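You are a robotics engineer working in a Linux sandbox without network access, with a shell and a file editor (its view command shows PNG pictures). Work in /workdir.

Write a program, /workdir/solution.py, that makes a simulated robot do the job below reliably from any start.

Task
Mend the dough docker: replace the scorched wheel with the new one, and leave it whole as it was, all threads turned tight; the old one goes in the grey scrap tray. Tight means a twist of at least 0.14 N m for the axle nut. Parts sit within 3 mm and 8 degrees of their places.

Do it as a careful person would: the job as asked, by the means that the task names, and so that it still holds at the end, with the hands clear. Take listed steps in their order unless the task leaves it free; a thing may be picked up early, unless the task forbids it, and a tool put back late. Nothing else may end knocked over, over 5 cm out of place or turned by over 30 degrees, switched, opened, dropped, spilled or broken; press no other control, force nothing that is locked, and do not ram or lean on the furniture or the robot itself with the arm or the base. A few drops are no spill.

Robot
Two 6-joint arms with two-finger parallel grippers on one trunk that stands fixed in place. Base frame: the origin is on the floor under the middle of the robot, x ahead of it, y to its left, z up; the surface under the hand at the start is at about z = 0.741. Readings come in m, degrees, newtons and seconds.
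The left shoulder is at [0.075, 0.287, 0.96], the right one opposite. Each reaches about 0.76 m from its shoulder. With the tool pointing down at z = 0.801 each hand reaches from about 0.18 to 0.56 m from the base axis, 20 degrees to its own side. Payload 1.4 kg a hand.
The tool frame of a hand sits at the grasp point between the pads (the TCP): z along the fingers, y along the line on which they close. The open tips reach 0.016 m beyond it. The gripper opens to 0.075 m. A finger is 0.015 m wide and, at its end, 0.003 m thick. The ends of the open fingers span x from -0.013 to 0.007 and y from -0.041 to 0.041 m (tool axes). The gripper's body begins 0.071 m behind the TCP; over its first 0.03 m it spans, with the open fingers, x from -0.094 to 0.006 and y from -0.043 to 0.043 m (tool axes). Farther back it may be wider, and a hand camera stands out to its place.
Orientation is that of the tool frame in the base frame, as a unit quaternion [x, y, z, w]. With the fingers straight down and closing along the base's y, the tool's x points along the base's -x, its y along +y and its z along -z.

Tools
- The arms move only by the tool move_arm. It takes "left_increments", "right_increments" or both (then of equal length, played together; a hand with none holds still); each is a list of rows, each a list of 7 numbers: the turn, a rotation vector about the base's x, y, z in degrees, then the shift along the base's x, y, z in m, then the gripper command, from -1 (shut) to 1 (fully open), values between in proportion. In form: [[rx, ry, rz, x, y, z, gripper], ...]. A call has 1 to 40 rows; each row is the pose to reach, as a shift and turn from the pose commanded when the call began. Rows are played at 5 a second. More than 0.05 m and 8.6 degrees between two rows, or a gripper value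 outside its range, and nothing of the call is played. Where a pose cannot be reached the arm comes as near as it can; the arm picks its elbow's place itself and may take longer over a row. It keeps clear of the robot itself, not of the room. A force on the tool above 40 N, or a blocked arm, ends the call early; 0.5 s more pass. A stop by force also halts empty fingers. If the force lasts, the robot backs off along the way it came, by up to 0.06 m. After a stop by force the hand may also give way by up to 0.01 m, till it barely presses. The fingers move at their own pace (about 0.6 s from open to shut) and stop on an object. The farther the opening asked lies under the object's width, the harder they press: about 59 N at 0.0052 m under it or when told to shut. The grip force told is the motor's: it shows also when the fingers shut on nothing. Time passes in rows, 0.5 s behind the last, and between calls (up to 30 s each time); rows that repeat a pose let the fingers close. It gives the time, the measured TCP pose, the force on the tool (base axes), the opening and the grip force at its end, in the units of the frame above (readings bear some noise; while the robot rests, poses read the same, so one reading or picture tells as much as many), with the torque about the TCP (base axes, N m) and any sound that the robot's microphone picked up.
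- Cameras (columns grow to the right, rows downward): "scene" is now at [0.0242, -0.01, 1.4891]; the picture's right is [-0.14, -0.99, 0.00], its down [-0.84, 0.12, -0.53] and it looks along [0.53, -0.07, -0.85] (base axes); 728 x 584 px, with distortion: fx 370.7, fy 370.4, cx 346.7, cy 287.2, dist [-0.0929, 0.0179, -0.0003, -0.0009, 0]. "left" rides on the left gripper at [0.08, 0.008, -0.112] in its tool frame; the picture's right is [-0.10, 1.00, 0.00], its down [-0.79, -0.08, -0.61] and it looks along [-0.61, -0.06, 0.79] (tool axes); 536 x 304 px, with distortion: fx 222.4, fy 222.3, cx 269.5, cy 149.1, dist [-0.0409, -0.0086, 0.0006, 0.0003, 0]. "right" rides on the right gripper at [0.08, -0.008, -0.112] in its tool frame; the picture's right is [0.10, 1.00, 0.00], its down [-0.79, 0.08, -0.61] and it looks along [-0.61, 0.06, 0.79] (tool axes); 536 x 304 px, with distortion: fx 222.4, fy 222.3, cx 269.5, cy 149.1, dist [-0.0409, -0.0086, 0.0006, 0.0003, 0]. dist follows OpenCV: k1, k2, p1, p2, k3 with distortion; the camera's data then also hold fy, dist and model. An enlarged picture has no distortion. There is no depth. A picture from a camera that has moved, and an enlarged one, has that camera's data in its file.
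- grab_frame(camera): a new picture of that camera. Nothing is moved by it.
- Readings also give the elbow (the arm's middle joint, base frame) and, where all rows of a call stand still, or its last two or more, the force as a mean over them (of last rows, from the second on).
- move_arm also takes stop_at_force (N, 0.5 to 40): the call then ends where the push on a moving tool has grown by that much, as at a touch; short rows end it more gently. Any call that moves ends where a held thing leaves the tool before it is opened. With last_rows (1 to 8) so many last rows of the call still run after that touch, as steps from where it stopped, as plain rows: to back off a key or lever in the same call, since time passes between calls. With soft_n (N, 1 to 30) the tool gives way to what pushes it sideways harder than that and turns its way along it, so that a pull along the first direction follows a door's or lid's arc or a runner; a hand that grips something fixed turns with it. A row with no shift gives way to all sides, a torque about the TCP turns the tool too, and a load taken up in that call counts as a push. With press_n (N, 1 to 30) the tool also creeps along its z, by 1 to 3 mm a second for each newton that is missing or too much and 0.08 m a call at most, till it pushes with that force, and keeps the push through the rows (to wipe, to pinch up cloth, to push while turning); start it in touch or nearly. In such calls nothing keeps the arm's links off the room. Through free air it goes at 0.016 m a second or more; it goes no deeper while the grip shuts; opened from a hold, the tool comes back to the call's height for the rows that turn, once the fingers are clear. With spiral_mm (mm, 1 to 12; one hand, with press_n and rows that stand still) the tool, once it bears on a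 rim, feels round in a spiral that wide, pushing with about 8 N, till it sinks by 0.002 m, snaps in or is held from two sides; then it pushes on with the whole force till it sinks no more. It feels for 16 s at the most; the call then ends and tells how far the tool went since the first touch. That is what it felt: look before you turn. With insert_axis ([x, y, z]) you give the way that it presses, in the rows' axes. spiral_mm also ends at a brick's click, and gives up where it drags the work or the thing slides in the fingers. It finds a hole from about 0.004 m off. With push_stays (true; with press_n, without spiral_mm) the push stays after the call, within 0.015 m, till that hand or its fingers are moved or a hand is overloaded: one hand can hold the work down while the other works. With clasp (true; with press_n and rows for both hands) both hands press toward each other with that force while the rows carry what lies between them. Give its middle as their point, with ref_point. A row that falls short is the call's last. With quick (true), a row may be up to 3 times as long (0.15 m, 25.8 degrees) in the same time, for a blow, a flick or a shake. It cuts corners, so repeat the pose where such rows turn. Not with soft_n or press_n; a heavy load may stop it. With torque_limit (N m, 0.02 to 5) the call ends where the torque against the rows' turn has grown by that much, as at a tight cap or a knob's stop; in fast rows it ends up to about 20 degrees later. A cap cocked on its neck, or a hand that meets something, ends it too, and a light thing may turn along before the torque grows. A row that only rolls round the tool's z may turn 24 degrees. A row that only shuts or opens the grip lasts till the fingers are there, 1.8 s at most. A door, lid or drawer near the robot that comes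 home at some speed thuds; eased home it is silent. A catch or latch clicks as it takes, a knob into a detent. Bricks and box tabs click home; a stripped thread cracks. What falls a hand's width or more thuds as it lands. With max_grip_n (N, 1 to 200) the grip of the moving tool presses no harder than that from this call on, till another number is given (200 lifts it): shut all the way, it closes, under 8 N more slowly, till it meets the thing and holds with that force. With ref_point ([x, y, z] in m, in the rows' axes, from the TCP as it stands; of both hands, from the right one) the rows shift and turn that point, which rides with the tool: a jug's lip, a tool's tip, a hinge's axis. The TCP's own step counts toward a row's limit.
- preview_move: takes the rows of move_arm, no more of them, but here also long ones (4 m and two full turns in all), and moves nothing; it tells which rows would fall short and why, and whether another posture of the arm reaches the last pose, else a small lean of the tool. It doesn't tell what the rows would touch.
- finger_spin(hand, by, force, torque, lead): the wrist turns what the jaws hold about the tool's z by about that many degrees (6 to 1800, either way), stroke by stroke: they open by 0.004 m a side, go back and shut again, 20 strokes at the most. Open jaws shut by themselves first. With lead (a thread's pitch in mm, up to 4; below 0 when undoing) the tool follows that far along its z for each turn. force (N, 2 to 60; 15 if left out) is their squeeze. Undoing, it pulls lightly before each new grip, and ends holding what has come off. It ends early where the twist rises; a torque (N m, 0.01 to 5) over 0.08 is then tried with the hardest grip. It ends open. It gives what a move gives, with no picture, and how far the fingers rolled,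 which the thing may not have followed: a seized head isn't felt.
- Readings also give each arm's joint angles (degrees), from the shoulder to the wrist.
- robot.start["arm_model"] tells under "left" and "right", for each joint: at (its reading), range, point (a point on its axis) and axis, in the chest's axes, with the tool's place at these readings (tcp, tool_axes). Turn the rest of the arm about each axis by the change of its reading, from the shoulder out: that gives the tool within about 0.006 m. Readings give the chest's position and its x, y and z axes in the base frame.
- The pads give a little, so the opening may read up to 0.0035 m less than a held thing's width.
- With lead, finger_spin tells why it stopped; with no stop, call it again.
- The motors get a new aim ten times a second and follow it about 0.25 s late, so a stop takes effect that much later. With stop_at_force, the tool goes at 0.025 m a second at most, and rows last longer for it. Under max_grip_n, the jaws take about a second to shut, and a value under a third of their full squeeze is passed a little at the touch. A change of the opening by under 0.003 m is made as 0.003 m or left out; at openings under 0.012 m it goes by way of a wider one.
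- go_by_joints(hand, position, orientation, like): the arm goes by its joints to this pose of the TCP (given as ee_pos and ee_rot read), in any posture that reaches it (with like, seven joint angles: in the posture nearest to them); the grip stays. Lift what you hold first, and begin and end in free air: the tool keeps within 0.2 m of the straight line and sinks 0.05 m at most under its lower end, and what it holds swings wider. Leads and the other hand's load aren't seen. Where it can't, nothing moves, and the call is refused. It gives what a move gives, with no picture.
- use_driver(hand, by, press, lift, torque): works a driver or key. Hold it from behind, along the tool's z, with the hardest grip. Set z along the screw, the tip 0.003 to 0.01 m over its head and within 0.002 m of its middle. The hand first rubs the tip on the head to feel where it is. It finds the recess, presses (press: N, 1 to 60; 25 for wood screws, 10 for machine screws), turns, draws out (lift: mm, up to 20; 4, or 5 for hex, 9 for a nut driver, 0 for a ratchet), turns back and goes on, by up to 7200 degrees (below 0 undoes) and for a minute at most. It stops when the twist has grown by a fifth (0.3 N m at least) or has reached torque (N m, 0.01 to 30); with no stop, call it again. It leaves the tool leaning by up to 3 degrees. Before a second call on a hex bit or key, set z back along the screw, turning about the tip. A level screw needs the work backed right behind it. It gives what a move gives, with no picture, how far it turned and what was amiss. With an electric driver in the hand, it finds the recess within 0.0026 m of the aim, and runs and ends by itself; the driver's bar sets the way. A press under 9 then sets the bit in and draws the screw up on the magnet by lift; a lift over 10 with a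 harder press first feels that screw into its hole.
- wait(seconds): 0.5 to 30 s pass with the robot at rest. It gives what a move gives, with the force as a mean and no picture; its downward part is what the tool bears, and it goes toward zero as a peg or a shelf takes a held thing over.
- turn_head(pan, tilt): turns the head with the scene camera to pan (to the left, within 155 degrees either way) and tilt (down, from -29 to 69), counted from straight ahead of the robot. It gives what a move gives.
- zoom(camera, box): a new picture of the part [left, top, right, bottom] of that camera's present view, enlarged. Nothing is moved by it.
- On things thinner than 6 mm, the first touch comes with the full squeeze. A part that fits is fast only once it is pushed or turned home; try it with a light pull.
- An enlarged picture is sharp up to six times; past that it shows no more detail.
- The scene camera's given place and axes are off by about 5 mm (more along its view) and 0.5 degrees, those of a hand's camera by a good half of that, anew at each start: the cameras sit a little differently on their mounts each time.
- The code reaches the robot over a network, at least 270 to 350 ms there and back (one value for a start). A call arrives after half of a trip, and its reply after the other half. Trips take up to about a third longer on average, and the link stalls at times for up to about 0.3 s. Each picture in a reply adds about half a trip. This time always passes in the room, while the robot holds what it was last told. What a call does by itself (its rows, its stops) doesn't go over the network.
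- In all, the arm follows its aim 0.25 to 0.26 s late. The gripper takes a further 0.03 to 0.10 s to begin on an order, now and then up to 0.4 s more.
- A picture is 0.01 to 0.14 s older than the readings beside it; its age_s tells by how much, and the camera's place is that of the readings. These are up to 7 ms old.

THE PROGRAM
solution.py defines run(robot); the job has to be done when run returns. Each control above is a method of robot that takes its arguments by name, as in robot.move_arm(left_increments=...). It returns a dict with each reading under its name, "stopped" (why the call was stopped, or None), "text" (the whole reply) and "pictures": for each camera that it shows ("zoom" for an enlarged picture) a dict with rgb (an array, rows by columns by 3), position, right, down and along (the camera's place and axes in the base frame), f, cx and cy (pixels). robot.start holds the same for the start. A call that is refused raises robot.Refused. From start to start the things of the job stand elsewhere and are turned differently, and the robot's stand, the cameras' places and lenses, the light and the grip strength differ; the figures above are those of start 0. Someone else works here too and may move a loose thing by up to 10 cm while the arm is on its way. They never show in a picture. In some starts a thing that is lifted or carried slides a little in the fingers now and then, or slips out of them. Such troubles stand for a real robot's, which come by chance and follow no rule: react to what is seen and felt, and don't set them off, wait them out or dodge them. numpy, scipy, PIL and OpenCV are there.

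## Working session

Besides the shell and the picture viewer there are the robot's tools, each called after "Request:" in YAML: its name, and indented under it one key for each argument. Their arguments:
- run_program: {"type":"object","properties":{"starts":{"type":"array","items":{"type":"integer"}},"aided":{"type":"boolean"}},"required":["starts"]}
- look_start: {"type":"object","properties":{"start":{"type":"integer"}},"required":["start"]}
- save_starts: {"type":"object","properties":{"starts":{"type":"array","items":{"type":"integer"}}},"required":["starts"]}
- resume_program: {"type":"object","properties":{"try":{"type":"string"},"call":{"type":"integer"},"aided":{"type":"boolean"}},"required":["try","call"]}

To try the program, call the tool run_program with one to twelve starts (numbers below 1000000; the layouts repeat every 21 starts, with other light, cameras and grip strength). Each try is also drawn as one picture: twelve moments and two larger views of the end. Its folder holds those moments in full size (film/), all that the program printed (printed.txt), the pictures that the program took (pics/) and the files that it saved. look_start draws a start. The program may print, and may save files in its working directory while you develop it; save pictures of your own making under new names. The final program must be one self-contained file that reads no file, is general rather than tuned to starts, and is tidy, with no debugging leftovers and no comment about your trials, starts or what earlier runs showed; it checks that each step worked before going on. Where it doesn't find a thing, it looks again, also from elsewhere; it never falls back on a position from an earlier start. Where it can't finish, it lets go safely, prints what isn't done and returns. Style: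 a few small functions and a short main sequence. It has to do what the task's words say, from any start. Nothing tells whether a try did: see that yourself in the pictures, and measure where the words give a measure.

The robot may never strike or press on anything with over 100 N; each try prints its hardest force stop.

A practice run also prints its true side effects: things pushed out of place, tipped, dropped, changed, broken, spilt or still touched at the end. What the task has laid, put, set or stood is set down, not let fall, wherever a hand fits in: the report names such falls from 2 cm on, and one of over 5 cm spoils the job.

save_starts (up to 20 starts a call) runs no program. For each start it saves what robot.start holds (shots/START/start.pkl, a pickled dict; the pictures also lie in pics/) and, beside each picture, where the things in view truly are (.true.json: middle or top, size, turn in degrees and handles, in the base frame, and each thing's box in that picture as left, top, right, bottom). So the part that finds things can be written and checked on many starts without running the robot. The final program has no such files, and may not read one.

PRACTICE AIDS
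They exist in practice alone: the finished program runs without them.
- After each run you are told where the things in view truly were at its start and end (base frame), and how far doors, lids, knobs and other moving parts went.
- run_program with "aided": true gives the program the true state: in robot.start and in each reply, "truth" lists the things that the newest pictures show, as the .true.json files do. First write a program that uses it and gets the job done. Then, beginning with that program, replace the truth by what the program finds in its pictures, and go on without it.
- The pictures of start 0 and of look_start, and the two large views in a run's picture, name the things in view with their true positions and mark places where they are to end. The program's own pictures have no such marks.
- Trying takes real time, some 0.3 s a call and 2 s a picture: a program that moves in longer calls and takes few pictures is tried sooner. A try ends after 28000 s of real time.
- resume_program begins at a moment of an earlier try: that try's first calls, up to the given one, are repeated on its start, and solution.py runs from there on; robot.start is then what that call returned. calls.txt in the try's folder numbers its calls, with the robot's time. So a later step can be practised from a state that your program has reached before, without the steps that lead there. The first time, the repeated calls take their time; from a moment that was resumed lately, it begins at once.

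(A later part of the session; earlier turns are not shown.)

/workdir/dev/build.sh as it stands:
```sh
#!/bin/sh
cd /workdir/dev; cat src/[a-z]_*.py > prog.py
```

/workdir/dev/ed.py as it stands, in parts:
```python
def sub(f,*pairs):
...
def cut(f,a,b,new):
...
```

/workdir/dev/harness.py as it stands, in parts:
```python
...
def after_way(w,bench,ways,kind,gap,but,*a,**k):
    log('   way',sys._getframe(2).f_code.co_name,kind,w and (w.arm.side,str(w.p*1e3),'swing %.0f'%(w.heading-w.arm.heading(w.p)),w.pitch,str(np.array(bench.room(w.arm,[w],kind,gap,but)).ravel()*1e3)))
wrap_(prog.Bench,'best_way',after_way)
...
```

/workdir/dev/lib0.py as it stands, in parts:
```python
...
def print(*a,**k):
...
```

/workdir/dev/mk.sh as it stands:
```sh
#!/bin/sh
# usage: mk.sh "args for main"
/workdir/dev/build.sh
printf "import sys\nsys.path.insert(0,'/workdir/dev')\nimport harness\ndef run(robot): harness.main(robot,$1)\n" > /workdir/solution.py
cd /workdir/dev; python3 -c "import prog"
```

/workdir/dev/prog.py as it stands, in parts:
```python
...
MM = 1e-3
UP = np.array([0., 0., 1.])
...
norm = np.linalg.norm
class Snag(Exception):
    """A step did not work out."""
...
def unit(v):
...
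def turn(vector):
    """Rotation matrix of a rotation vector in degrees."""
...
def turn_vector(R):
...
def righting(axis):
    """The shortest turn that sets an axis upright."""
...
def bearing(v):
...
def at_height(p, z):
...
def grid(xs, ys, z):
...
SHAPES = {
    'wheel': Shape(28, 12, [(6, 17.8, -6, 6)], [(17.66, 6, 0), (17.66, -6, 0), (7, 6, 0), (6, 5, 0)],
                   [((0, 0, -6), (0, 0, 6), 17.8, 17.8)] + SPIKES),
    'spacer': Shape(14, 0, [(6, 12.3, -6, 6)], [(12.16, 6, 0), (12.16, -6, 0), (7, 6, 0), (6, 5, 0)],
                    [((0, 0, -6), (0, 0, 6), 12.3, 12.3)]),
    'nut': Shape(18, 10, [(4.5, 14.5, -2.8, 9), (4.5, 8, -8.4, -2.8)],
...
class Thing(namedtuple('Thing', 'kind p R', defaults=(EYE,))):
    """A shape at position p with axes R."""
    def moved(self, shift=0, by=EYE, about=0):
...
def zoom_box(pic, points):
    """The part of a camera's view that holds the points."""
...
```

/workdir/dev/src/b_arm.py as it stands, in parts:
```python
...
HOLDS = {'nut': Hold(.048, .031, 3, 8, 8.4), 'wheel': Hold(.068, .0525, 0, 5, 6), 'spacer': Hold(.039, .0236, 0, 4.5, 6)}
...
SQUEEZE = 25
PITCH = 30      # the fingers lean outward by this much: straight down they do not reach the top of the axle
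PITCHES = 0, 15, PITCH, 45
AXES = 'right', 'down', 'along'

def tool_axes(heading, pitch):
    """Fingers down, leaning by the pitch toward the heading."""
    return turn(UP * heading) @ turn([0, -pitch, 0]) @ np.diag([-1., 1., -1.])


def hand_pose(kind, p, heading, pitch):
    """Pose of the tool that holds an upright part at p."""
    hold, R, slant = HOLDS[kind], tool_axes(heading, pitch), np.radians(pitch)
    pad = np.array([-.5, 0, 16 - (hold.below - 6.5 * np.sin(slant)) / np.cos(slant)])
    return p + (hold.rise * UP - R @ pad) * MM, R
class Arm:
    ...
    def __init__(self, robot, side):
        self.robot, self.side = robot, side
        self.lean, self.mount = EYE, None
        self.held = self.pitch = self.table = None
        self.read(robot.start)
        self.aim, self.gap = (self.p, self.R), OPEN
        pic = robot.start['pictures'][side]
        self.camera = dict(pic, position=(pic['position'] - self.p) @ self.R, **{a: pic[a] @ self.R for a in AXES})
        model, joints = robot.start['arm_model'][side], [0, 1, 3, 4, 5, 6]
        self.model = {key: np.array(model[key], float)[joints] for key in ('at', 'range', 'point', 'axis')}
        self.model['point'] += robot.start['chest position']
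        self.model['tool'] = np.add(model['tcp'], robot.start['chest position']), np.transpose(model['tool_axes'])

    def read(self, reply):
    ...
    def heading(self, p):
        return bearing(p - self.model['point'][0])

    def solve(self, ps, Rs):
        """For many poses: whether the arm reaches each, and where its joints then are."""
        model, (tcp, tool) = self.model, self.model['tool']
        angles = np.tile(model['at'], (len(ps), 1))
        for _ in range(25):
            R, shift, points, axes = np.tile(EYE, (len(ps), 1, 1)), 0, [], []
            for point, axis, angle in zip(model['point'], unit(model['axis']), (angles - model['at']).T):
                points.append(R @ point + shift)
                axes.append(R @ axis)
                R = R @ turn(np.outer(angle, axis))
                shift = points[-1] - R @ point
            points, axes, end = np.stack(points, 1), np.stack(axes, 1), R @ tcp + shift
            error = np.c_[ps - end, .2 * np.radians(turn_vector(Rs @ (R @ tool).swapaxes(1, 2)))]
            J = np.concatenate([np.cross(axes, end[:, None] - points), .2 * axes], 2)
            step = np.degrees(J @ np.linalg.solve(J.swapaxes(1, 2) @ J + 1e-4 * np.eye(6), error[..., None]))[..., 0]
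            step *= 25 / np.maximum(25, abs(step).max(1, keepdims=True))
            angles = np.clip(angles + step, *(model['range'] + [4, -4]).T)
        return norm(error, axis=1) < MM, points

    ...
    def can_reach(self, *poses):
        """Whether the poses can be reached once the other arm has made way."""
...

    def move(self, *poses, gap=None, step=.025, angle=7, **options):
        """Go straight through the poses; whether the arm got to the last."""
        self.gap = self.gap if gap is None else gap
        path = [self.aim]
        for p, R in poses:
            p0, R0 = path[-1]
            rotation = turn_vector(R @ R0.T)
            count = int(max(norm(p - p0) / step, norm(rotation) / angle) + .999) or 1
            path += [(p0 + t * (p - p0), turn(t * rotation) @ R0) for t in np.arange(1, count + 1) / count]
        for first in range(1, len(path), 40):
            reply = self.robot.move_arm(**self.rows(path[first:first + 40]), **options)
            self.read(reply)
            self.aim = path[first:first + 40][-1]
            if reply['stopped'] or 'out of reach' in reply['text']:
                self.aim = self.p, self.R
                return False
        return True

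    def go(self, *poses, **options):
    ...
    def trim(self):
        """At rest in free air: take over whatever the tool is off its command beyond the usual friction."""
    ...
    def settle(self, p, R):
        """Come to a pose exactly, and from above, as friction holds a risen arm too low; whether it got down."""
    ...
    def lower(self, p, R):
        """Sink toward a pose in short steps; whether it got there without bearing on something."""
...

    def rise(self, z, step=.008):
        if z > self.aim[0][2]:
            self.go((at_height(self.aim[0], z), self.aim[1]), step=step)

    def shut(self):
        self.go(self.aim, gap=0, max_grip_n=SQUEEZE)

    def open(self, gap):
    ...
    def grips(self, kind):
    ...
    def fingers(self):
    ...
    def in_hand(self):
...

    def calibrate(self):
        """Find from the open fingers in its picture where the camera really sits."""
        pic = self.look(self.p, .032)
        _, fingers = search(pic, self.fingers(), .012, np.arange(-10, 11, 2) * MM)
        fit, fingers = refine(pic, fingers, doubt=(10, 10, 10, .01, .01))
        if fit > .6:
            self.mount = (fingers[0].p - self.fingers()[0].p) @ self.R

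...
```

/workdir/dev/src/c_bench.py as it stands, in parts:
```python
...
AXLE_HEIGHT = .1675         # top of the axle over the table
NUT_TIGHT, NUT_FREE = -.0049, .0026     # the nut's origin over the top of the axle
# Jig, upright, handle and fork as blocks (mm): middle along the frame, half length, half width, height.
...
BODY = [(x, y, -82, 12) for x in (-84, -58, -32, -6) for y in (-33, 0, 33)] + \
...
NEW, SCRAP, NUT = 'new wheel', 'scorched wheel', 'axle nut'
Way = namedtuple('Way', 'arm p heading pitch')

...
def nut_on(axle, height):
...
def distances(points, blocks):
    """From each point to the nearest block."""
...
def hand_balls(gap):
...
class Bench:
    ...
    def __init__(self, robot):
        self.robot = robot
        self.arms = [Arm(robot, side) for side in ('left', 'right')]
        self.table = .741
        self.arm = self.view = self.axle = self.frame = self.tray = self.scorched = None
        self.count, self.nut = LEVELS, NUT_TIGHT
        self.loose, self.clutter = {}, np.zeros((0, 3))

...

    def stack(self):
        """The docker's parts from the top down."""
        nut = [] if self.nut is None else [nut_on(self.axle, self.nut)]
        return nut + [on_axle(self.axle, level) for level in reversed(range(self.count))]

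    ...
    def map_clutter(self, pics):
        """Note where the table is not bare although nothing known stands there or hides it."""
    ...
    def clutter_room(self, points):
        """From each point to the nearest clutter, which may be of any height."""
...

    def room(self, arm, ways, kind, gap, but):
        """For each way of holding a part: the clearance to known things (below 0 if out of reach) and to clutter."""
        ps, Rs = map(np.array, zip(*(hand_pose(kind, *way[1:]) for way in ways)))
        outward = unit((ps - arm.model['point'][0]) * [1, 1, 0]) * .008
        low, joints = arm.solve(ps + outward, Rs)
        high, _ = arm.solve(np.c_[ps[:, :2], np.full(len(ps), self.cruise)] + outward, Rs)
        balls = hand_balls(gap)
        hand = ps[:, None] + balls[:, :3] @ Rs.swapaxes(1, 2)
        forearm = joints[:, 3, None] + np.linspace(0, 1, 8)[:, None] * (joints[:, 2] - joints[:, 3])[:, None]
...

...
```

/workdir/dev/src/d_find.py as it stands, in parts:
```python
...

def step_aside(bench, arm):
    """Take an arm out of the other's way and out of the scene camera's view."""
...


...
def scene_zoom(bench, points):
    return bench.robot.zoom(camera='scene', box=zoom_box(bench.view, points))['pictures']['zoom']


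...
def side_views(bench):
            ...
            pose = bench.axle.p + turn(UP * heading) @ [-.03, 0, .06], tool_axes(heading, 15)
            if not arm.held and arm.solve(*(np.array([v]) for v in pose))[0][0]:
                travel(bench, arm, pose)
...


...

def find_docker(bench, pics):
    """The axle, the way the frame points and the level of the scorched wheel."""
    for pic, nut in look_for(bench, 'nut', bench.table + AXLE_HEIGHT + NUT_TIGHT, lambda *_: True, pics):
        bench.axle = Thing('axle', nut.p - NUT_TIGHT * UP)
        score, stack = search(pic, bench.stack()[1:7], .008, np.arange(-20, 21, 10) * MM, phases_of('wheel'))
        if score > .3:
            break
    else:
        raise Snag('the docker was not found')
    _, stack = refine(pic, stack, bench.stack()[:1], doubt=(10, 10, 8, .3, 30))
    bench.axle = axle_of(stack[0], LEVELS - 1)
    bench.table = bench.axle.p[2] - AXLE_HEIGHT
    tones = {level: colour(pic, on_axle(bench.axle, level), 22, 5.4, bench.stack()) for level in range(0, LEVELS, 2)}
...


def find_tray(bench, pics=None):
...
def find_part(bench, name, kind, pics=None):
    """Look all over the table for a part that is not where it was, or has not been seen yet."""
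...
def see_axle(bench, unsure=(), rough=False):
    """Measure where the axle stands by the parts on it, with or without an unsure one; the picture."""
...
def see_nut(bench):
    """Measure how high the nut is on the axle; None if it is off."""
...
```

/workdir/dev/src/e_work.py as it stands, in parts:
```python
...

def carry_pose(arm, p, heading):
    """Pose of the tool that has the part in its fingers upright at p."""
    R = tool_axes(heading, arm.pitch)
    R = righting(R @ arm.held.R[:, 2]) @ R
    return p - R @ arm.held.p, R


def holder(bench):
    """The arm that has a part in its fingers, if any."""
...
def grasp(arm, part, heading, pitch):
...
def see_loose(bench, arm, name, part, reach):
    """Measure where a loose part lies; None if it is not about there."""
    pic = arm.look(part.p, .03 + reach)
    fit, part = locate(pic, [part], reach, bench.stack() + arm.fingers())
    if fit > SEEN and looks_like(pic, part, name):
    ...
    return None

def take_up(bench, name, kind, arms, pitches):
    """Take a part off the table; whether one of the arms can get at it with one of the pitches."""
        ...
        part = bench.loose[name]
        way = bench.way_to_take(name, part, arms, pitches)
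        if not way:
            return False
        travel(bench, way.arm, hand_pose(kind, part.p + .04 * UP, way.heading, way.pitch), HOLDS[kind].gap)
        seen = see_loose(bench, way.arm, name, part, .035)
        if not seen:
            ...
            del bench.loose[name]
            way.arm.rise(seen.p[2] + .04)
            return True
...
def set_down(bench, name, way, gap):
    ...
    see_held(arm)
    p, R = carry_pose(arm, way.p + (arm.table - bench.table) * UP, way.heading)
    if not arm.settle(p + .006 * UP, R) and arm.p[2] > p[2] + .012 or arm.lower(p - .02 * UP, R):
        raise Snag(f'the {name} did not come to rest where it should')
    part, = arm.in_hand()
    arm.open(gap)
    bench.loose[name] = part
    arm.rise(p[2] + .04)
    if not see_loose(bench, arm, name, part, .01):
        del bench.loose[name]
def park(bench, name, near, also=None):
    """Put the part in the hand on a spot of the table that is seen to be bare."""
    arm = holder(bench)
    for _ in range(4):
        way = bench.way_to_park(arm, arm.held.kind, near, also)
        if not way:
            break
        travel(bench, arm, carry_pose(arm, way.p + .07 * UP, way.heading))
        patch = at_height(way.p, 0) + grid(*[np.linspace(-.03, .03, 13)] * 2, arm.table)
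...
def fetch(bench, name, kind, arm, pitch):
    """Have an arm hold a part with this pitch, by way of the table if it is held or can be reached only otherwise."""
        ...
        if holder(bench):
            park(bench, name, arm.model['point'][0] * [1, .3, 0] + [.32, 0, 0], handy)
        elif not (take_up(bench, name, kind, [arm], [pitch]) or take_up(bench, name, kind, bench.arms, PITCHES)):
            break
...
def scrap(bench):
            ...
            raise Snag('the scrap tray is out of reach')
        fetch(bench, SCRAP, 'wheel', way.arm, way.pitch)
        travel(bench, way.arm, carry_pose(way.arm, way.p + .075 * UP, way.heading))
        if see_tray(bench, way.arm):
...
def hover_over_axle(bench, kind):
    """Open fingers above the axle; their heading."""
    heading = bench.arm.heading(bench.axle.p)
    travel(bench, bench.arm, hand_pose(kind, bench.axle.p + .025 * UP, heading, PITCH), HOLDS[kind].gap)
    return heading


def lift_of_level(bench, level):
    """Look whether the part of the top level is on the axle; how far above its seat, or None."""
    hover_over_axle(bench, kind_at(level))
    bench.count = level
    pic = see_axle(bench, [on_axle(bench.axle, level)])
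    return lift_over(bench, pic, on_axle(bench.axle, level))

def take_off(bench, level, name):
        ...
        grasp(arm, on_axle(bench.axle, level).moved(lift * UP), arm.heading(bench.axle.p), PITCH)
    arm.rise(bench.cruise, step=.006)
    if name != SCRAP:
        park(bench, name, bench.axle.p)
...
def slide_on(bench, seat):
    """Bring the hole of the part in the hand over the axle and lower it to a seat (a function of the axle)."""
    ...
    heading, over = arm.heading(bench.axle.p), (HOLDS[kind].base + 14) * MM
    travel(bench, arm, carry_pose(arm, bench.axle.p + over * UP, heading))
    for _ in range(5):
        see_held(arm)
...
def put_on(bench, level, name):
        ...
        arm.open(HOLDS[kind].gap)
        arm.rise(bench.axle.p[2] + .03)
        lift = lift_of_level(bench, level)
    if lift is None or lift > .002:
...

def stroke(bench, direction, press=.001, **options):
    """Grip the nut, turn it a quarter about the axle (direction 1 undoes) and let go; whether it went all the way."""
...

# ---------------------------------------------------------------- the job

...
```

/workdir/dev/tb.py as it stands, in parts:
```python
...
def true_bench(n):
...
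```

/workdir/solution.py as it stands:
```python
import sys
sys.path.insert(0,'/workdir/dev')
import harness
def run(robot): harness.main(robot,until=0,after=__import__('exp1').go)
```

```bash
cd /workdir/dev && grep -rhoE ".{0,60}(out of reach|joints allow).{0,80}" /workdir/runs/*/printed.txt /workdir/runs/*/*.txt 2>/dev/null | sed 's/[0-9]\+/N/g' | sort | uniq -c | sort -rn | head -5
python3 - <<'E'
from ed import *
sub('b_arm.py',('PITCHES = 0, 15, PITCH, 45\n','PITCHES = 0, 10, 15, 20, 25, PITCH, 35, 40, 45\n'),
('''"""For many poses: whether the arm reaches each, and where its joints then are."""''','''"""For many poses: by how much the arm falls short of each, and where its joints then are."""'''),
('return norm(error, axis=1) < MM, points','return norm(error, axis=1), points'),
('''        self.model['tool'] =''','''        self.shoulder = self.model['point'][0]
        self.model['tool'] ='''),("bearing(p - self.model['point'][0])","bearing(p - self.shoulder)"),
('''    def rise(self, z, step=.008):
        if z > self.aim[0][2]:
            self.go((at_height(self.aim[0], z), self.aim[1]), step=step)

''',''),
('''    def shut(self):
        self.go(self.aim, gap=0, max_grip_n=SQUEEZE)''','''    def shut(self, squeeze=SQUEEZE):
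        self.go(self.aim, gap=0, max_grip_n=squeeze)'''))
sub('c_bench.py',('''        self.table = .741
''','''        self.table, self.offset = .741, None
'''))
cut('c_bench.py','    def room(',None,'''    def room(self, arm, poses, gap, but):
        """For each pose: the clearance to known things, less what the arm lacks in reach, and that to clutter."""
        ps, Rs = map(np.array, zip(*poses))
        short, joints = arm.solve(ps + unit((ps - arm.shoulder) * [1, 1, 0]) * .006, Rs)
        balls = hand_balls(gap)
        hand = ps[:, None] + balls[:, :3] @ Rs.swapaxes(1, 2)
        forearm = joints[:, 3, None] + np.linspace(0, 1, 8)[:, None] * (joints[:, 2] - joints[:, 3])[:, None]
        blocks, body = self.blocks(but), slice(-len(BODY), None)
        known = np.c_[distances(hand, blocks) - balls[:, 3], distances(forearm, blocks) - .04,
                      hand[:, body, 2] - balls[body, 3] - self.table].min(1, initial=.025)
        return known - 4 * short, (self.clutter_room(hand) - balls[:, 3]).min(1, initial=.03)

    def way_up(self, arm, pose, z):
        """Poses from a pose up to a height: straight up, but drawing back where the arm's reach runs out."""
        path, (p, R) = [pose], pose
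        straight = arm.solve(at_height(p, z)[None], R[None])[0][0] < .1 * MM
        shifts = grid(*[np.linspace(-.012, .012, 7)] * 2, 0).reshape(-1, 3)
        while p[2] < z:
            p = at_height(p, z if straight else min(z, p[2] + .02))
            if not straight:
                room, _ = self.room(arm, [(p + shift, R) for shift in shifts], arm.width, 'tray')
                p = p + shifts[np.argmax(room - .1 * norm(shifts, axis=1))]
            path.append((p, R))
        return path

    def best_way(self, ways, kind, gap, but, least, costs=0, also=None):
        """Of the ways with at least so much room that the robot can take, the roomiest and most natural, or None."""
        poses = [hand_pose(kind, *way[1:]) for way in ways]
        known, clutter = np.zeros((2, len(ways)))
        for arm in {way.arm for way in ways}:
            own = [i for i, way in enumerate(ways) if way.arm is arm]
            known[own], clutter[own] = self.room(arm, [poses[i] for i in own], gap, but)
        odd = np.array([abs(way.heading - way.arm.heading(way.p)) + 2 * abs(way.pitch - PITCH) for way in ways])
        for i in [i for i in np.argsort(costs + odd * 1e-3 - 12 * known - 4 * clutter) if known[i] > least][:20]:
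            arm = ways[i].arm
            up, over = (self.way_up(arm, pose, self.cruise)[-1] for pose in (arm.aim, poses[i]))
            if arm.can_reach(up, over, poses[i]) and (not also or also(ways[i])):
                return ways[i]
        return None

    def way_to_take(self, name, part, arms, pitches, least=ROOMY):
        ways = [Way(arm, part.p, arm.heading(part.p) + swing, pitch)
                for arm in arms for pitch in pitches for swing in range(-90, 91, 3)]
        return self.best_way(ways, part.kind, HOLDS[part.kind].gap, name, least)

    def way_to_park(self, arm, kind, near, also=None):
        """A free spot for the part in the hand, as near as may be to a place."""
        size = SHAPES[kind].size * MM
        spots = grid(np.arange(.26, .62, .02), np.arange(-.36, .5, .02), self.table + HOLDS[kind].base * MM).reshape(-1, 3)
        free = np.minimum(distances(spots, self.blocks()), self.clutter_room(spots)) - size
        ways = [Way(arm, spot, arm.heading(spot) + swing, arm.pitch) for spot in spots[free > .04] for swing in (0, -25, 25)]
        costs = np.array([norm((way.p - near)[:2]) + 2 * max(0, norm((way.p - arm.shoulder)[:2]) - .45) for way in ways])
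        return self.best_way(ways, kind, HOLDS[kind].gap, None, ROOMY, costs, also)

    def way_into_tray(self, arms, pitches, least):
        """Where the fingers must lean more than usual to get there, the wheel is tipped with them."""
        offsets = grid(np.linspace(-.03, .03, 5), np.linspace(-.012, .012, 3), .004 + HOLDS['wheel'].base * MM)
        spots = self.tray.p + offsets.reshape(-1, 3) @ self.tray.R.T
        ways = [Way(arm, spot + UP * max(0, pitch - PITCH) * .5 * MM, arm.heading(spot) + swing, pitch)
                for arm in arms for pitch in pitches for spot in spots for swing in range(-60, 61, 6)]
        costs = np.array([3 * norm(way.p - self.tray.p) for way in ways])
        return self.best_way(ways, 'wheel', .06, 'tray', least, costs)
''')
sub('c_bench.py',("Way = namedtuple(","ROOMY, CRAMPED = .007, -.006     # clearance that the hand should have, and must have\nWay = namedtuple("))
cut('d_find.py','def step_aside(','def calibrate','''def rise(bench, arm, z, step=.015):
    arm.go(*bench.way_up(arm, arm.aim, z)[1:], step=step)


def step_aside(bench, arm):
    """Take an arm out of the other's way and out of the scene camera's view."""
    side = 1 if arm.side == 'left' else -1
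    p = np.array([.27, .48 * side, 1.])
    if norm(arm.aim[0] - p) > .02:
        rise(bench, arm, bench.cruise)
        arm.go((p, tool_axes(40 * side, 10)), step=.04)


def travel(bench, arm, pose, above=0, gap=None):
    """Go toward a pose and stop so far above it: up, across over everything, and down."""
    for other in bench.arms:
        if other is not arm:
            step_aside(bench, other)
    p, R = bench.way_up(arm, pose, pose[0][2] + above)[-1]
    path = [(p, R)]
    if norm((p - arm.aim[0])[:2]) > .02 or norm(turn_vector(R @ arm.aim[1].T)) > 8:
        rise(bench, arm, bench.cruise)
        *path, over = bench.way_up(arm, (p, R), bench.cruise)
        arm.go(over, gap=gap)
    sinks = p[2] < arm.aim[0][2] - .01
    arm.go(*path[::-1], gap=gap, step=.015)
    if sinks:
        arm.trim()


''')
sub('d_find.py',('''    return bench.robot.zoom(camera='scene', box=zoom_box(bench.view, points))['pictures']['zoom']''',
'''    """An enlarged scene picture, with the camera moved so that it agrees with the hand camera about the axle."""
    pic = bench.robot.zoom(camera='scene', box=zoom_box(bench.view, points - bench.offset))['pictures']['zoom']
    return dict(pic, position=pic['position'] + bench.offset)'''),
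("arm.solve(*(np.array([v]) for v in pose))[0][0]:","arm.solve(*(np.array([v]) for v in pose))[0][0] < MM:"),
('''    find_docker(bench, pics)
    find_tray(bench, pics)
    find_part(bench, NEW, 'wheel', pics)
    bench.map_clutter(pics)
    way = bench.way_to_take('stack', bench.stack()[0], bench.arms, [PITCH])
    if not way:
        raise Snag('the nut is out of reach')
    bench.arm = way.arm
''','''    find_docker(bench, pics)
    find_tray(bench, pics)
    find_part(bench, NEW, 'wheel', pics)
    bench.map_clutter(pics)
    way = bench.way_to_take('stack', bench.stack()[0], bench.arms, [PITCH])
    if not way:
        raise Snag('the nut is out of reach')
    bench.arm, guess = way.arm, bench.axle.p
    hover_over_axle(bench, 'nut')
    see_axle(bench, rough=True)
    bench.shift(bench.axle.p - guess)
'''))
sub('c_bench.py',('.741, None','.741, np.zeros(3)'),('''    def stack(self):''','''    def shift(self, by):
        """Move all that the scene camera has seen, and will see."""
        self.offset, self.clutter, self.tray = self.offset + by, self.clutter + by, self.tray.moved(by)
        self.loose = {name: part.moved(by) for name, part in self.loose.items()}

    def stack(self):'''))
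sub('e_work.py',('''def carry_pose(arm, p, heading):
    """Pose of the tool that has the part in its fingers upright at p."""
    R = tool_axes(heading, arm.pitch)
    R = righting(R @ arm.held.R[:, 2]) @ R
''','''def carry_pose(arm, p, heading, pitch):
    """Pose of the tool that has the part in its fingers at p; upright at the pitch that it was taken with."""
    taken = tool_axes(heading, arm.pitch)
    R = tool_axes(heading, pitch) @ taken.T @ righting(taken @ arm.held.R[:, 2]) @ taken
'''),
('bench.stack() + arm.fingers())','[bench.axle, *bench.stack(), *arm.fingers()])'),
('def take_up(bench, name, kind, arms, pitches):','def take_up(bench, name, kind, arms, pitches, least):'),
('way_to_take(name, part, arms, pitches)','way_to_take(name, part, arms, pitches, least)'),
('hand_pose(kind, part.p + .04 * UP, way.heading, way.pitch), HOLDS','hand_pose(kind, *way[1:]), .04, HOLDS'),
('way.arm.rise(seen.p[2] + .04)','rise(bench, way.arm, seen.p[2] + .04, step=.008)'),
('* UP, way.heading)\n    if not arm.settle','* UP, way.heading, way.pitch)\n    if not arm.settle'),
('''    part, = arm.in_hand()
    arm.open(gap)
    bench.loose[name] = part
    arm.rise(p[2] + .04)
    if not see_loose(bench, arm, name, part, .01):''','''    bench.loose[name] = part = Thing(arm.held.kind, arm.in_hand()[0].p)
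    arm.open(gap)
    rise(bench, arm, p[2] + .04, step=.008)
    if not see_loose(bench, arm, name, part, .015):'''),
('carry_pose(arm, way.p + .07 * UP, way.heading))','carry_pose(*way), .07)'),
("arm.model['point'][0] * [1, .3, 0]","arm.shoulder * [1, .3, 0]"),
("[arm], [pitch]) or take_up(bench, name, kind, bench.arms, PITCHES))","[arm], [pitch], ROOMY)\n                  or take_up(bench, name, kind, bench.arms, PITCHES, CRAMPED))"),
('''        arm = holder(bench)
        way = arm and bench.way_into_tray([arm], [arm.pitch]) or bench.way_into_tray(bench.arms, PITCHES)
''','''        arm, pitches = holder(bench), (0, 15, PITCH, 38, 46, 50, 54)
        way = arm and bench.way_into_tray([arm], [pitch for pitch in pitches if min(pitch, PITCH) == arm.pitch], ROOMY)
        way = way or bench.way_into_tray(bench.arms, pitches, CRAMPED)
'''),
("way.arm, way.pitch)\n        travel(bench, way.arm, carry_pose(way.arm, way.p + .075 * UP, way.heading))","way.arm, min(way.pitch, PITCH))\n        travel(bench, way.arm, carry_pose(*way), .075)"),
("hand_pose(kind, bench.axle.p + .025 * UP, heading, PITCH), HOLDS","hand_pose(kind, bench.axle.p, heading, PITCH), .025, HOLDS"),
('''    arm.rise(bench.cruise, step=.006)
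    if name''','''    rise(bench, arm, bench.cruise, step=.006)
    if name'''),
("            arm.rise(bench.cruise, step=.006)","            rise(bench, arm, bench.cruise, step=.006)"),
("        arm.rise(bench.axle.p[2] + .03)\n","        rise(bench, arm, bench.cruise)\n"),
("carry_pose(arm, bench.axle.p + over * UP, heading))\n    for","carry_pose(arm, bench.axle.p, heading, PITCH), over)\n    for"),
("carry_pose(arm, bench.axle.p + over * UP, heading))\n    p","carry_pose(arm, bench.axle.p + over * UP, heading, PITCH))\n    p"),
('''heading)
    arm.settle(at_height(p, arm.p[2] - .009), R)
    arm.lower(p - .004 * UP, R)
    if arm.p[2] > p[2] + .003:
        arm.rise(bench.cruise)
        raise Snag(f'the {kind} caught on the axle')
''','''heading, PITCH)
    for radius in (0, .002, .003, .004):
        if radius:
            arm.go(*((arm.aim[0] + radius * turn(UP * a)[0], arm.aim[1]) for a in range(0, 361, 40)), arm.aim)
        arm.lower(p - .004 * UP, R)
        if arm.p[2] < p[2] + .003:
            return
    rise(bench, arm, bench.cruise, step=.006)
    raise Snag(f'the {kind} caught on the axle')
'''))
cut('e_work.py','def stroke(','# ---------------------------------------------------------------- the job','''def grip_nut(bench, direction, steps, squeeze=SQUEEZE):
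    """Grip the nut ready to turn it a quarter about the axle (direction 1 undoes); the poses of that turn."""
    arm, nut = bench.arm, bench.stack()[0]
    first, *headings = arm.heading(nut.p) + direction * np.linspace(-45, 45, steps + 1)
    arm.go(hand_pose('nut', nut.p, first, PITCH), gap=HOLDS['nut'].gap)
    arm.trim()
    arm.shut(squeeze)
    if not arm.grips('nut'):
        arm.open(HOLDS['nut'].gap)
        raise Snag('the fingers missed the nut')
    press = .003 if direction < 0 and bench.nut > NUT_FREE - .002 else .001
    return [hand_pose('nut', nut.p - press * UP, heading, PITCH) for heading in headings]


def spin_nut(bench, direction, quarters, **options):
    """Turn the nut by quarters until it resists, and measure how high it is; the twist read after each free quarter."""
    arm, nut, twists = bench.arm, bench.stack()[0], []
    for _ in range(quarters):
        free = arm.move(*grip_nut(bench, direction, 12), **options)
        twist = arm.torque
        arm.open(HOLDS['nut'].gap)
        if not free:
            break
        twists.append(twist)
    arm.go(hand_pose('nut', nut.p, arm.heading(nut.p), PITCH))
    if see_nut(bench) is None:
        raise Snag('the nut is not to be seen on the axle')
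    return twists


def fingers_round_nut(bench):
    """Bring the open fingers round the nut; whether it is on the axle."""
    heading = hover_over_axle(bench, 'nut')
    if see_nut(bench) is None:
        return False
    hover_over_axle(bench, 'nut')
    if not bench.arm.settle(*hand_pose('nut', bench.stack()[0].p, heading, PITCH)):
        raise Snag('the fingers did not get round the nut')
    return True


def unscrew(bench):
    """Turn the nut until it has risen off its thread, and take hold of it."""
    for _ in range(12):
        before = bench.nut
        spin_nut(bench, 1, 4 if before < NUT_FREE - MM else 2)
        if NUT_FREE - MM < bench.nut < before + .3 * MM:
            grasp(bench.arm, bench.stack()[0], bench.arm.heading(bench.axle.p), PITCH)
            bench.nut = None
            return
    raise Snag('the nut does not come loose')


def take_nut_off(bench):
    if not holder(bench):
        if not fingers_round_nut(bench):
            return find_part(bench, NUT, 'nut')
        unscrew(bench)
    rise(bench, bench.arm, bench.cruise, step=.005)
    park(bench, NUT, bench.axle.p)


def screw_down(bench):
    """Turn the nut down until it bears on the top wheel; the twist that is read while it runs free."""
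    idle, stalls = [], 0
    while stalls < 3:
        before = bench.nut
        twists = spin_nut(bench, -1, 4, torque_limit=TIGHT)
        idle += twists
        if bench.nut < NUT_TIGHT + .4 * MM:
            return np.median(idle or [.1])
        stalls += bench.nut > before - .5 * MM
    unscrew(bench)
    rise(bench, bench.arm, bench.cruise, step=.005)
    raise Snag('the nut did not take the thread')


def tighten(bench, idle):
    """Turn the nut on in small steps until the twist is surely more than is asked."""
    arm = bench.arm
    for squeeze in (SQUEEZE, SQUEEZE, 1.5 * SQUEEZE, 2 * SQUEEZE):
        over = 0
        for pose in grip_nut(bench, -1, 30, squeeze):
            arm.go(pose)
            over += arm.torque - idle > 2.2 * TIGHT
            if over == 2:
                break
        arm.open(HOLDS['nut'].gap)
        if over == 2:
            return
    raise Snag('the nut does not get tight')


def put_nut_on(bench):
    arm = bench.arm
    if holder(bench) or NUT in bench.loose or not fingers_round_nut(bench):
        fetch(bench, NUT, 'nut', arm, PITCH)
        slide_on(bench, lambda axle: nut_on(axle, NUT_FREE))
        arm.open(HOLDS['nut'].gap)
        bench.nut = NUT_FREE
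        spin_nut(bench, -1, 0)
    tighten(bench, screw_down(bench))
    spin_nut(bench, -1, 0)
    if abs(bench.nut - NUT_TIGHT) > MM:
        raise Snag('the nut is not down on the wheels')


''')
sub('b_arm.py',('step=.025, angle=7,','step=.025, angle=8,'))
sub('c_bench.py',('NUT_TIGHT, NUT_FREE =','TIGHT = .14                 # N m\nNUT_TIGHT, NUT_FREE ='))
s=open('harness.py').read()
s=s.replace("bench.room(w.arm,[w],kind,gap,but)","bench.room(w.arm,[hand_pose(kind,*w[1:])],gap,but)")
open('harness.py','w').write(s)
E
grep -n "\.rise(" src/*.py; ./build.sh
cat > t9.py <<'E'
from tb import *
def show(B,w,kind,gap,but):
    if not w:return '-'
    pose=hand_pose(kind,*w[1:]);w.arm.width=gap;path=B.way_up(w.arm,pose,B.cruise)
    fine=[(a+t*(b-a),pose[1]) for (a,_),(b,_) in zip(path,path[1:]) for t in np.linspace(0,1,10)]
    return f"{w.arm.side[0]} sw{w.heading-w.arm.heading(w.p):.0f} p{w.pitch} room {B.room(w.arm,[pose],gap,but)[0][0]*1e3:.0f} path {B.room(w.arm,fine,gap,but)[0].min()*1e3:.0f} short {w.arm.solve(*map(np.array,zip(*fine)))[0].max()*1e3:.0f} {(path[-1][0]-pose[0])[:2]*1e3}"
for n in map(int,sys.argv[1:]) if sys.argv[1:] else range(20):
    B=true_bench(n);t0=time.time()
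    w=B.way_to_take(NEW,B.loose[NEW],B.arms[:1],[30]) or B.way_to_take(NEW,B.loose[NEW],B.arms,PITCHES,CRAMPED)
    a=B.way_into_tray(B.arms[:1],[30,38,46,50,54],ROOMY) or B.way_into_tray(B.arms,(0,15,30,38,46,50,54),CRAMPED)
    print(n,'wheel',show(B,w,'wheel',.068,NEW),'| tray',show(B,a,'wheel',.06,'tray'),a and (a.p-B.tray.p)*1e3,'%.0fs'%(time.time()-t0),flush=True)
E
python3 t9.py
```

```text
    118       ["left joints allow a turn about the tool's z of: [N.N, -N.N]"]
      7       ["left hand out of reach, approached as far as the arm can: row N (row N: the arm would meet the robot's
      4       ["right joints allow a turn about the tool's z of: [N.N, -N.N]"]
      2 right joints allow a turn about the tool's z of: [N.N, -N.N]
      2 right hand out of reach, approached as far as the arm can: row N (row N: joint N at its end (N is at th
0 wheel l sw0 p30 room 25 path 25 short 0 [0. 0.] | tray l sw6 p46 room 8 path 8 short 0 [-8. 40.] [12. -1. 18.] 1s
1 wheel l sw0 p30 room 25 path 25 short 0 [0. 0.] | tray r sw-12 p15 room 23 path 23 short 0 [0. 0.] [ 0.  0. 10.] 1s
2 wheel l sw0 p30 room 25 path 25 short 0 [0. 0.] | tray l sw-6 p50 room 7 path 7 short 0 [-16.  32.] [-4. 30. 20.] 1s
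3 wheel l sw0 p30 room 25 path 25 short 0 [0. 0.] | tray l sw0 p38 room 12 path 12 short 0 [-4. 16.] [-17.  25.  14.] 1s
4 wheel l sw0 p30 room 25 path 25 short 0 [0. 0.] | tray l sw-6 p38 room 12 path 12 short 0 [-20.  36.] [  7. -13.  14.] 1s
5 wheel l sw-21 p25 room 6 path 6 short 0 [-44.  16.] | tray l sw18 p30 room 15 path 15 short 0 [-20.  40.] [-10.   6.  10.] 1s
6 wheel l sw0 p30 room 25 path 25 short 0 [0. 0.] | tray l sw30 p46 room 7 path 7 short 0 [-12.  32.] [-10.  16.  18.] 1s
7 wheel l sw-30 p30 room 10 path 10 short 0 [0. 0.] | tray r sw6 p30 room 11 path 11 short 0 [-36. -12.] [ 0.  0. 10.] 1s
8 wheel l sw0 p30 room 25 path 25 short 0 [0. 0.] | tray l sw0 p30 room 10 path 10 short 0 [-44.  28.] [ 0.  0. 10.] 1s
9 wheel l sw0 p30 room 25 path 25 short 0 [0. 0.] | tray l sw30 p46 room 10 path 10 short 0 [-8. 28.] [-11.   4.  18.] 1s
10 wheel l sw-9 p30 room 25 path 25 short 0 [0. 0.] | tray r sw6 p30 room 15 path 15 short 0 [0. 0.] [-11.  -4.  10.] 1s
11 wheel l sw0 p30 room 25 path 25 short 0 [0. 0.] | tray l sw0 p30 room 11 path 11 short 0 [0. 0.] [ 0.  0. 10.] 0s
12 wheel l sw0 p30 room 25 path 25 short 0 [0. 0.] | tray l sw30 p46 room 10 path 10 short 0 [-12.  32.] [-11.   4.  18.] 1s
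13 wheel l sw0 p30 room 25 path 25 short 0 [0. 0.] | tray l sw0 p50 room 10 path 10 short 0 [-12.  24.] [-18.  24.  20.] 1s
14 wheel l sw18 p30 room 24 path 24 short 0 [0. 0.] | tray l sw0 p30 room 10 path 10 short 0 [-8. 32.] [ 0.  0. 10.] 1s
15 wheel l sw-6 p30 room 25 path 25 short 0 [0. 0.] | tray l sw6 p30 room 10 path 10 short 0 [0. 0.] [ 0.  0. 10.] 0s
16 wheel l sw0 p30 room 25 path 25 short 0 [0. 0.] | tray l sw6 p30 room 11 path 11 short 0 [0. 0.] [ 0.  0. 10.] 0s
17 wheel l sw0 p30 room 25 path 25 short 0 [0. 0.] | tray l sw-36 p54 room 4 path 4 short 0 [-28.  24.] [-5. 30. 22.] 1s
18 wheel l sw24 p30 room 25 path 25 short 0 [0. 0.] | tray l sw-6 p38 room 9 path 9 short 0 [-12.  20.] [ 0.  0. 14.] 1s
19 wheel l sw0 p30 room 25 path 25 short 4 [0. 0.] | tray l sw0 p30 room 10 path 10 short 0 [-52.  12.] [-3. 15. 10.] 1s
```

```bash
cd /workdir/dev && python3 -m pyflakes prog.py 2>/dev/null; ./mk.sh "cap=330"
```

```text
(no output)
```

```bash
cd /workdir/dev && sed -n '/^def take_up/,/^def name_at/p' prog.py
```

```text
def take_up(bench, name, kind, arms, pitches, least):
    """Take a part off the table; whether one of the arms can get at it with one of the pitches."""
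    for _ in range(6):
        if name not in bench.loose:
            find_part(bench, name, kind)
        part = bench.loose[name]
        way = bench.way_to_take(name, part, arms, pitches, least)
        if not way:
            return False
        travel(bench, way.arm, hand_pose(kind, *way[1:]), .04, HOLDS[kind].gap)
        seen = see_loose(bench, way.arm, name, part, .035)
        if not seen:
            del bench.loose[name]
        elif norm(seen.p - part.p) < .005:
            way.arm.table = seen.p[2] - HOLDS[kind].base * MM
            grasp(way.arm, seen, way.heading, way.pitch)
            del bench.loose[name]
            rise(bench, way.arm, seen.p[2] + .04, step=.008)
            return True
    raise Snag(f'the {name} could not be taken up')


def set_down(bench, name, way, gap):
    """Lower the part in the hand until it rests, let go, and look where it lies."""
    arm = way.arm
    see_held(arm)
    p, R = carry_pose(arm, way.p + (arm.table - bench.table) * UP, way.heading, way.pitch)
    if not arm.settle(p + .006 * UP, R) and arm.p[2] > p[2] + .012 or arm.lower(p - .02 * UP, R):
        raise Snag(f'the {name} did not come to rest where it should')
    bench.loose[name] = part = Thing(arm.held.kind, arm.in_hand()[0].p)
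    arm.open(gap)
    rise(bench, arm, p[2] + .04, step=.008)
    if not see_loose(bench, arm, name, part, .015):
        del bench.loose[name]


def park(bench, name, near, also=None):
    """Put the part in the hand on a spot of the table that is seen to be bare."""
    arm = holder(bench)
    for _ in range(4):
        way = bench.way_to_park(arm, arm.held.kind, near, also)
        if not way:
            break
        travel(bench, arm, carry_pose(*way), .07)
        patch = at_height(way.p, 0) + grid(*[np.linspace(-.03, .03, 13)] * 2, arm.table)
        taken = roughness(arm.look(way.p, .05), patch) > 1.5
        if taken.sum() < 6:
            return set_down(bench, name, way, HOLDS[arm.held.kind].gap)
        bench.clutter = np.vstack([bench.clutter, patch[taken]])
    raise Snag(f'no free spot was found for the {name}')


def fetch(bench, name, kind, arm, pitch):
    """Have an arm hold a part with this pitch, by way of the table if it is held or can be reached only otherwise."""
    def handy(way):
        return bench.way_to_take(name, Thing(kind, way.p), [arm], [pitch])

    for _ in range(5):
        if holder(bench) is arm and arm.pitch == pitch:
            return
        if holder(bench):
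            park(bench, name, arm.shoulder * [1, .3, 0] + [.32, 0, 0], handy)
        elif not (take_up(bench, name, kind, [arm], [pitch], ROOMY)
                  or take_up(bench, name, kind, bench.arms, PITCHES, CRAMPED)):
            break
    raise Snag(f'the {name} cannot be reached')


def in_tray(bench, part):
    return (abs((part.p - bench.tray.p) @ bench.tray.R)[:2] < [.066, .046]).all()


def scrap(bench):
    """Lay the scorched wheel in the scrap tray."""
    for _ in range(5):
        arm, pitches = holder(bench), (0, 15, PITCH, 38, 46, 50, 54)
        way = arm and bench.way_into_tray([arm], [pitch for pitch in pitches if min(pitch, PITCH) == arm.pitch], ROOMY)
        way = way or bench.way_into_tray(bench.arms, pitches, CRAMPED)
        if not way:
            raise Snag('the scrap tray is out of reach')
        fetch(bench, SCRAP, 'wheel', way.arm, min(way.pitch, PITCH))
        travel(bench, way.arm, carry_pose(*way), .075)
        if see_tray(bench, way.arm):
            set_down(bench, SCRAP, way, .06)
            if SCRAP not in bench.loose or in_tray(bench, bench.loose[SCRAP]):
                return
    raise Snag('the scorched wheel is not in the tray')


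# ---------------------------------------------------------------- the parts on the axle

def name_at(level):
```

```bash
cd /workdir/dev && sed -i 's/carry_pose(\*way), .075)/carry_pose(*way), .05)/' src/e_work.py && ./mk.sh "cap=330"
```

```text
(no output)
```

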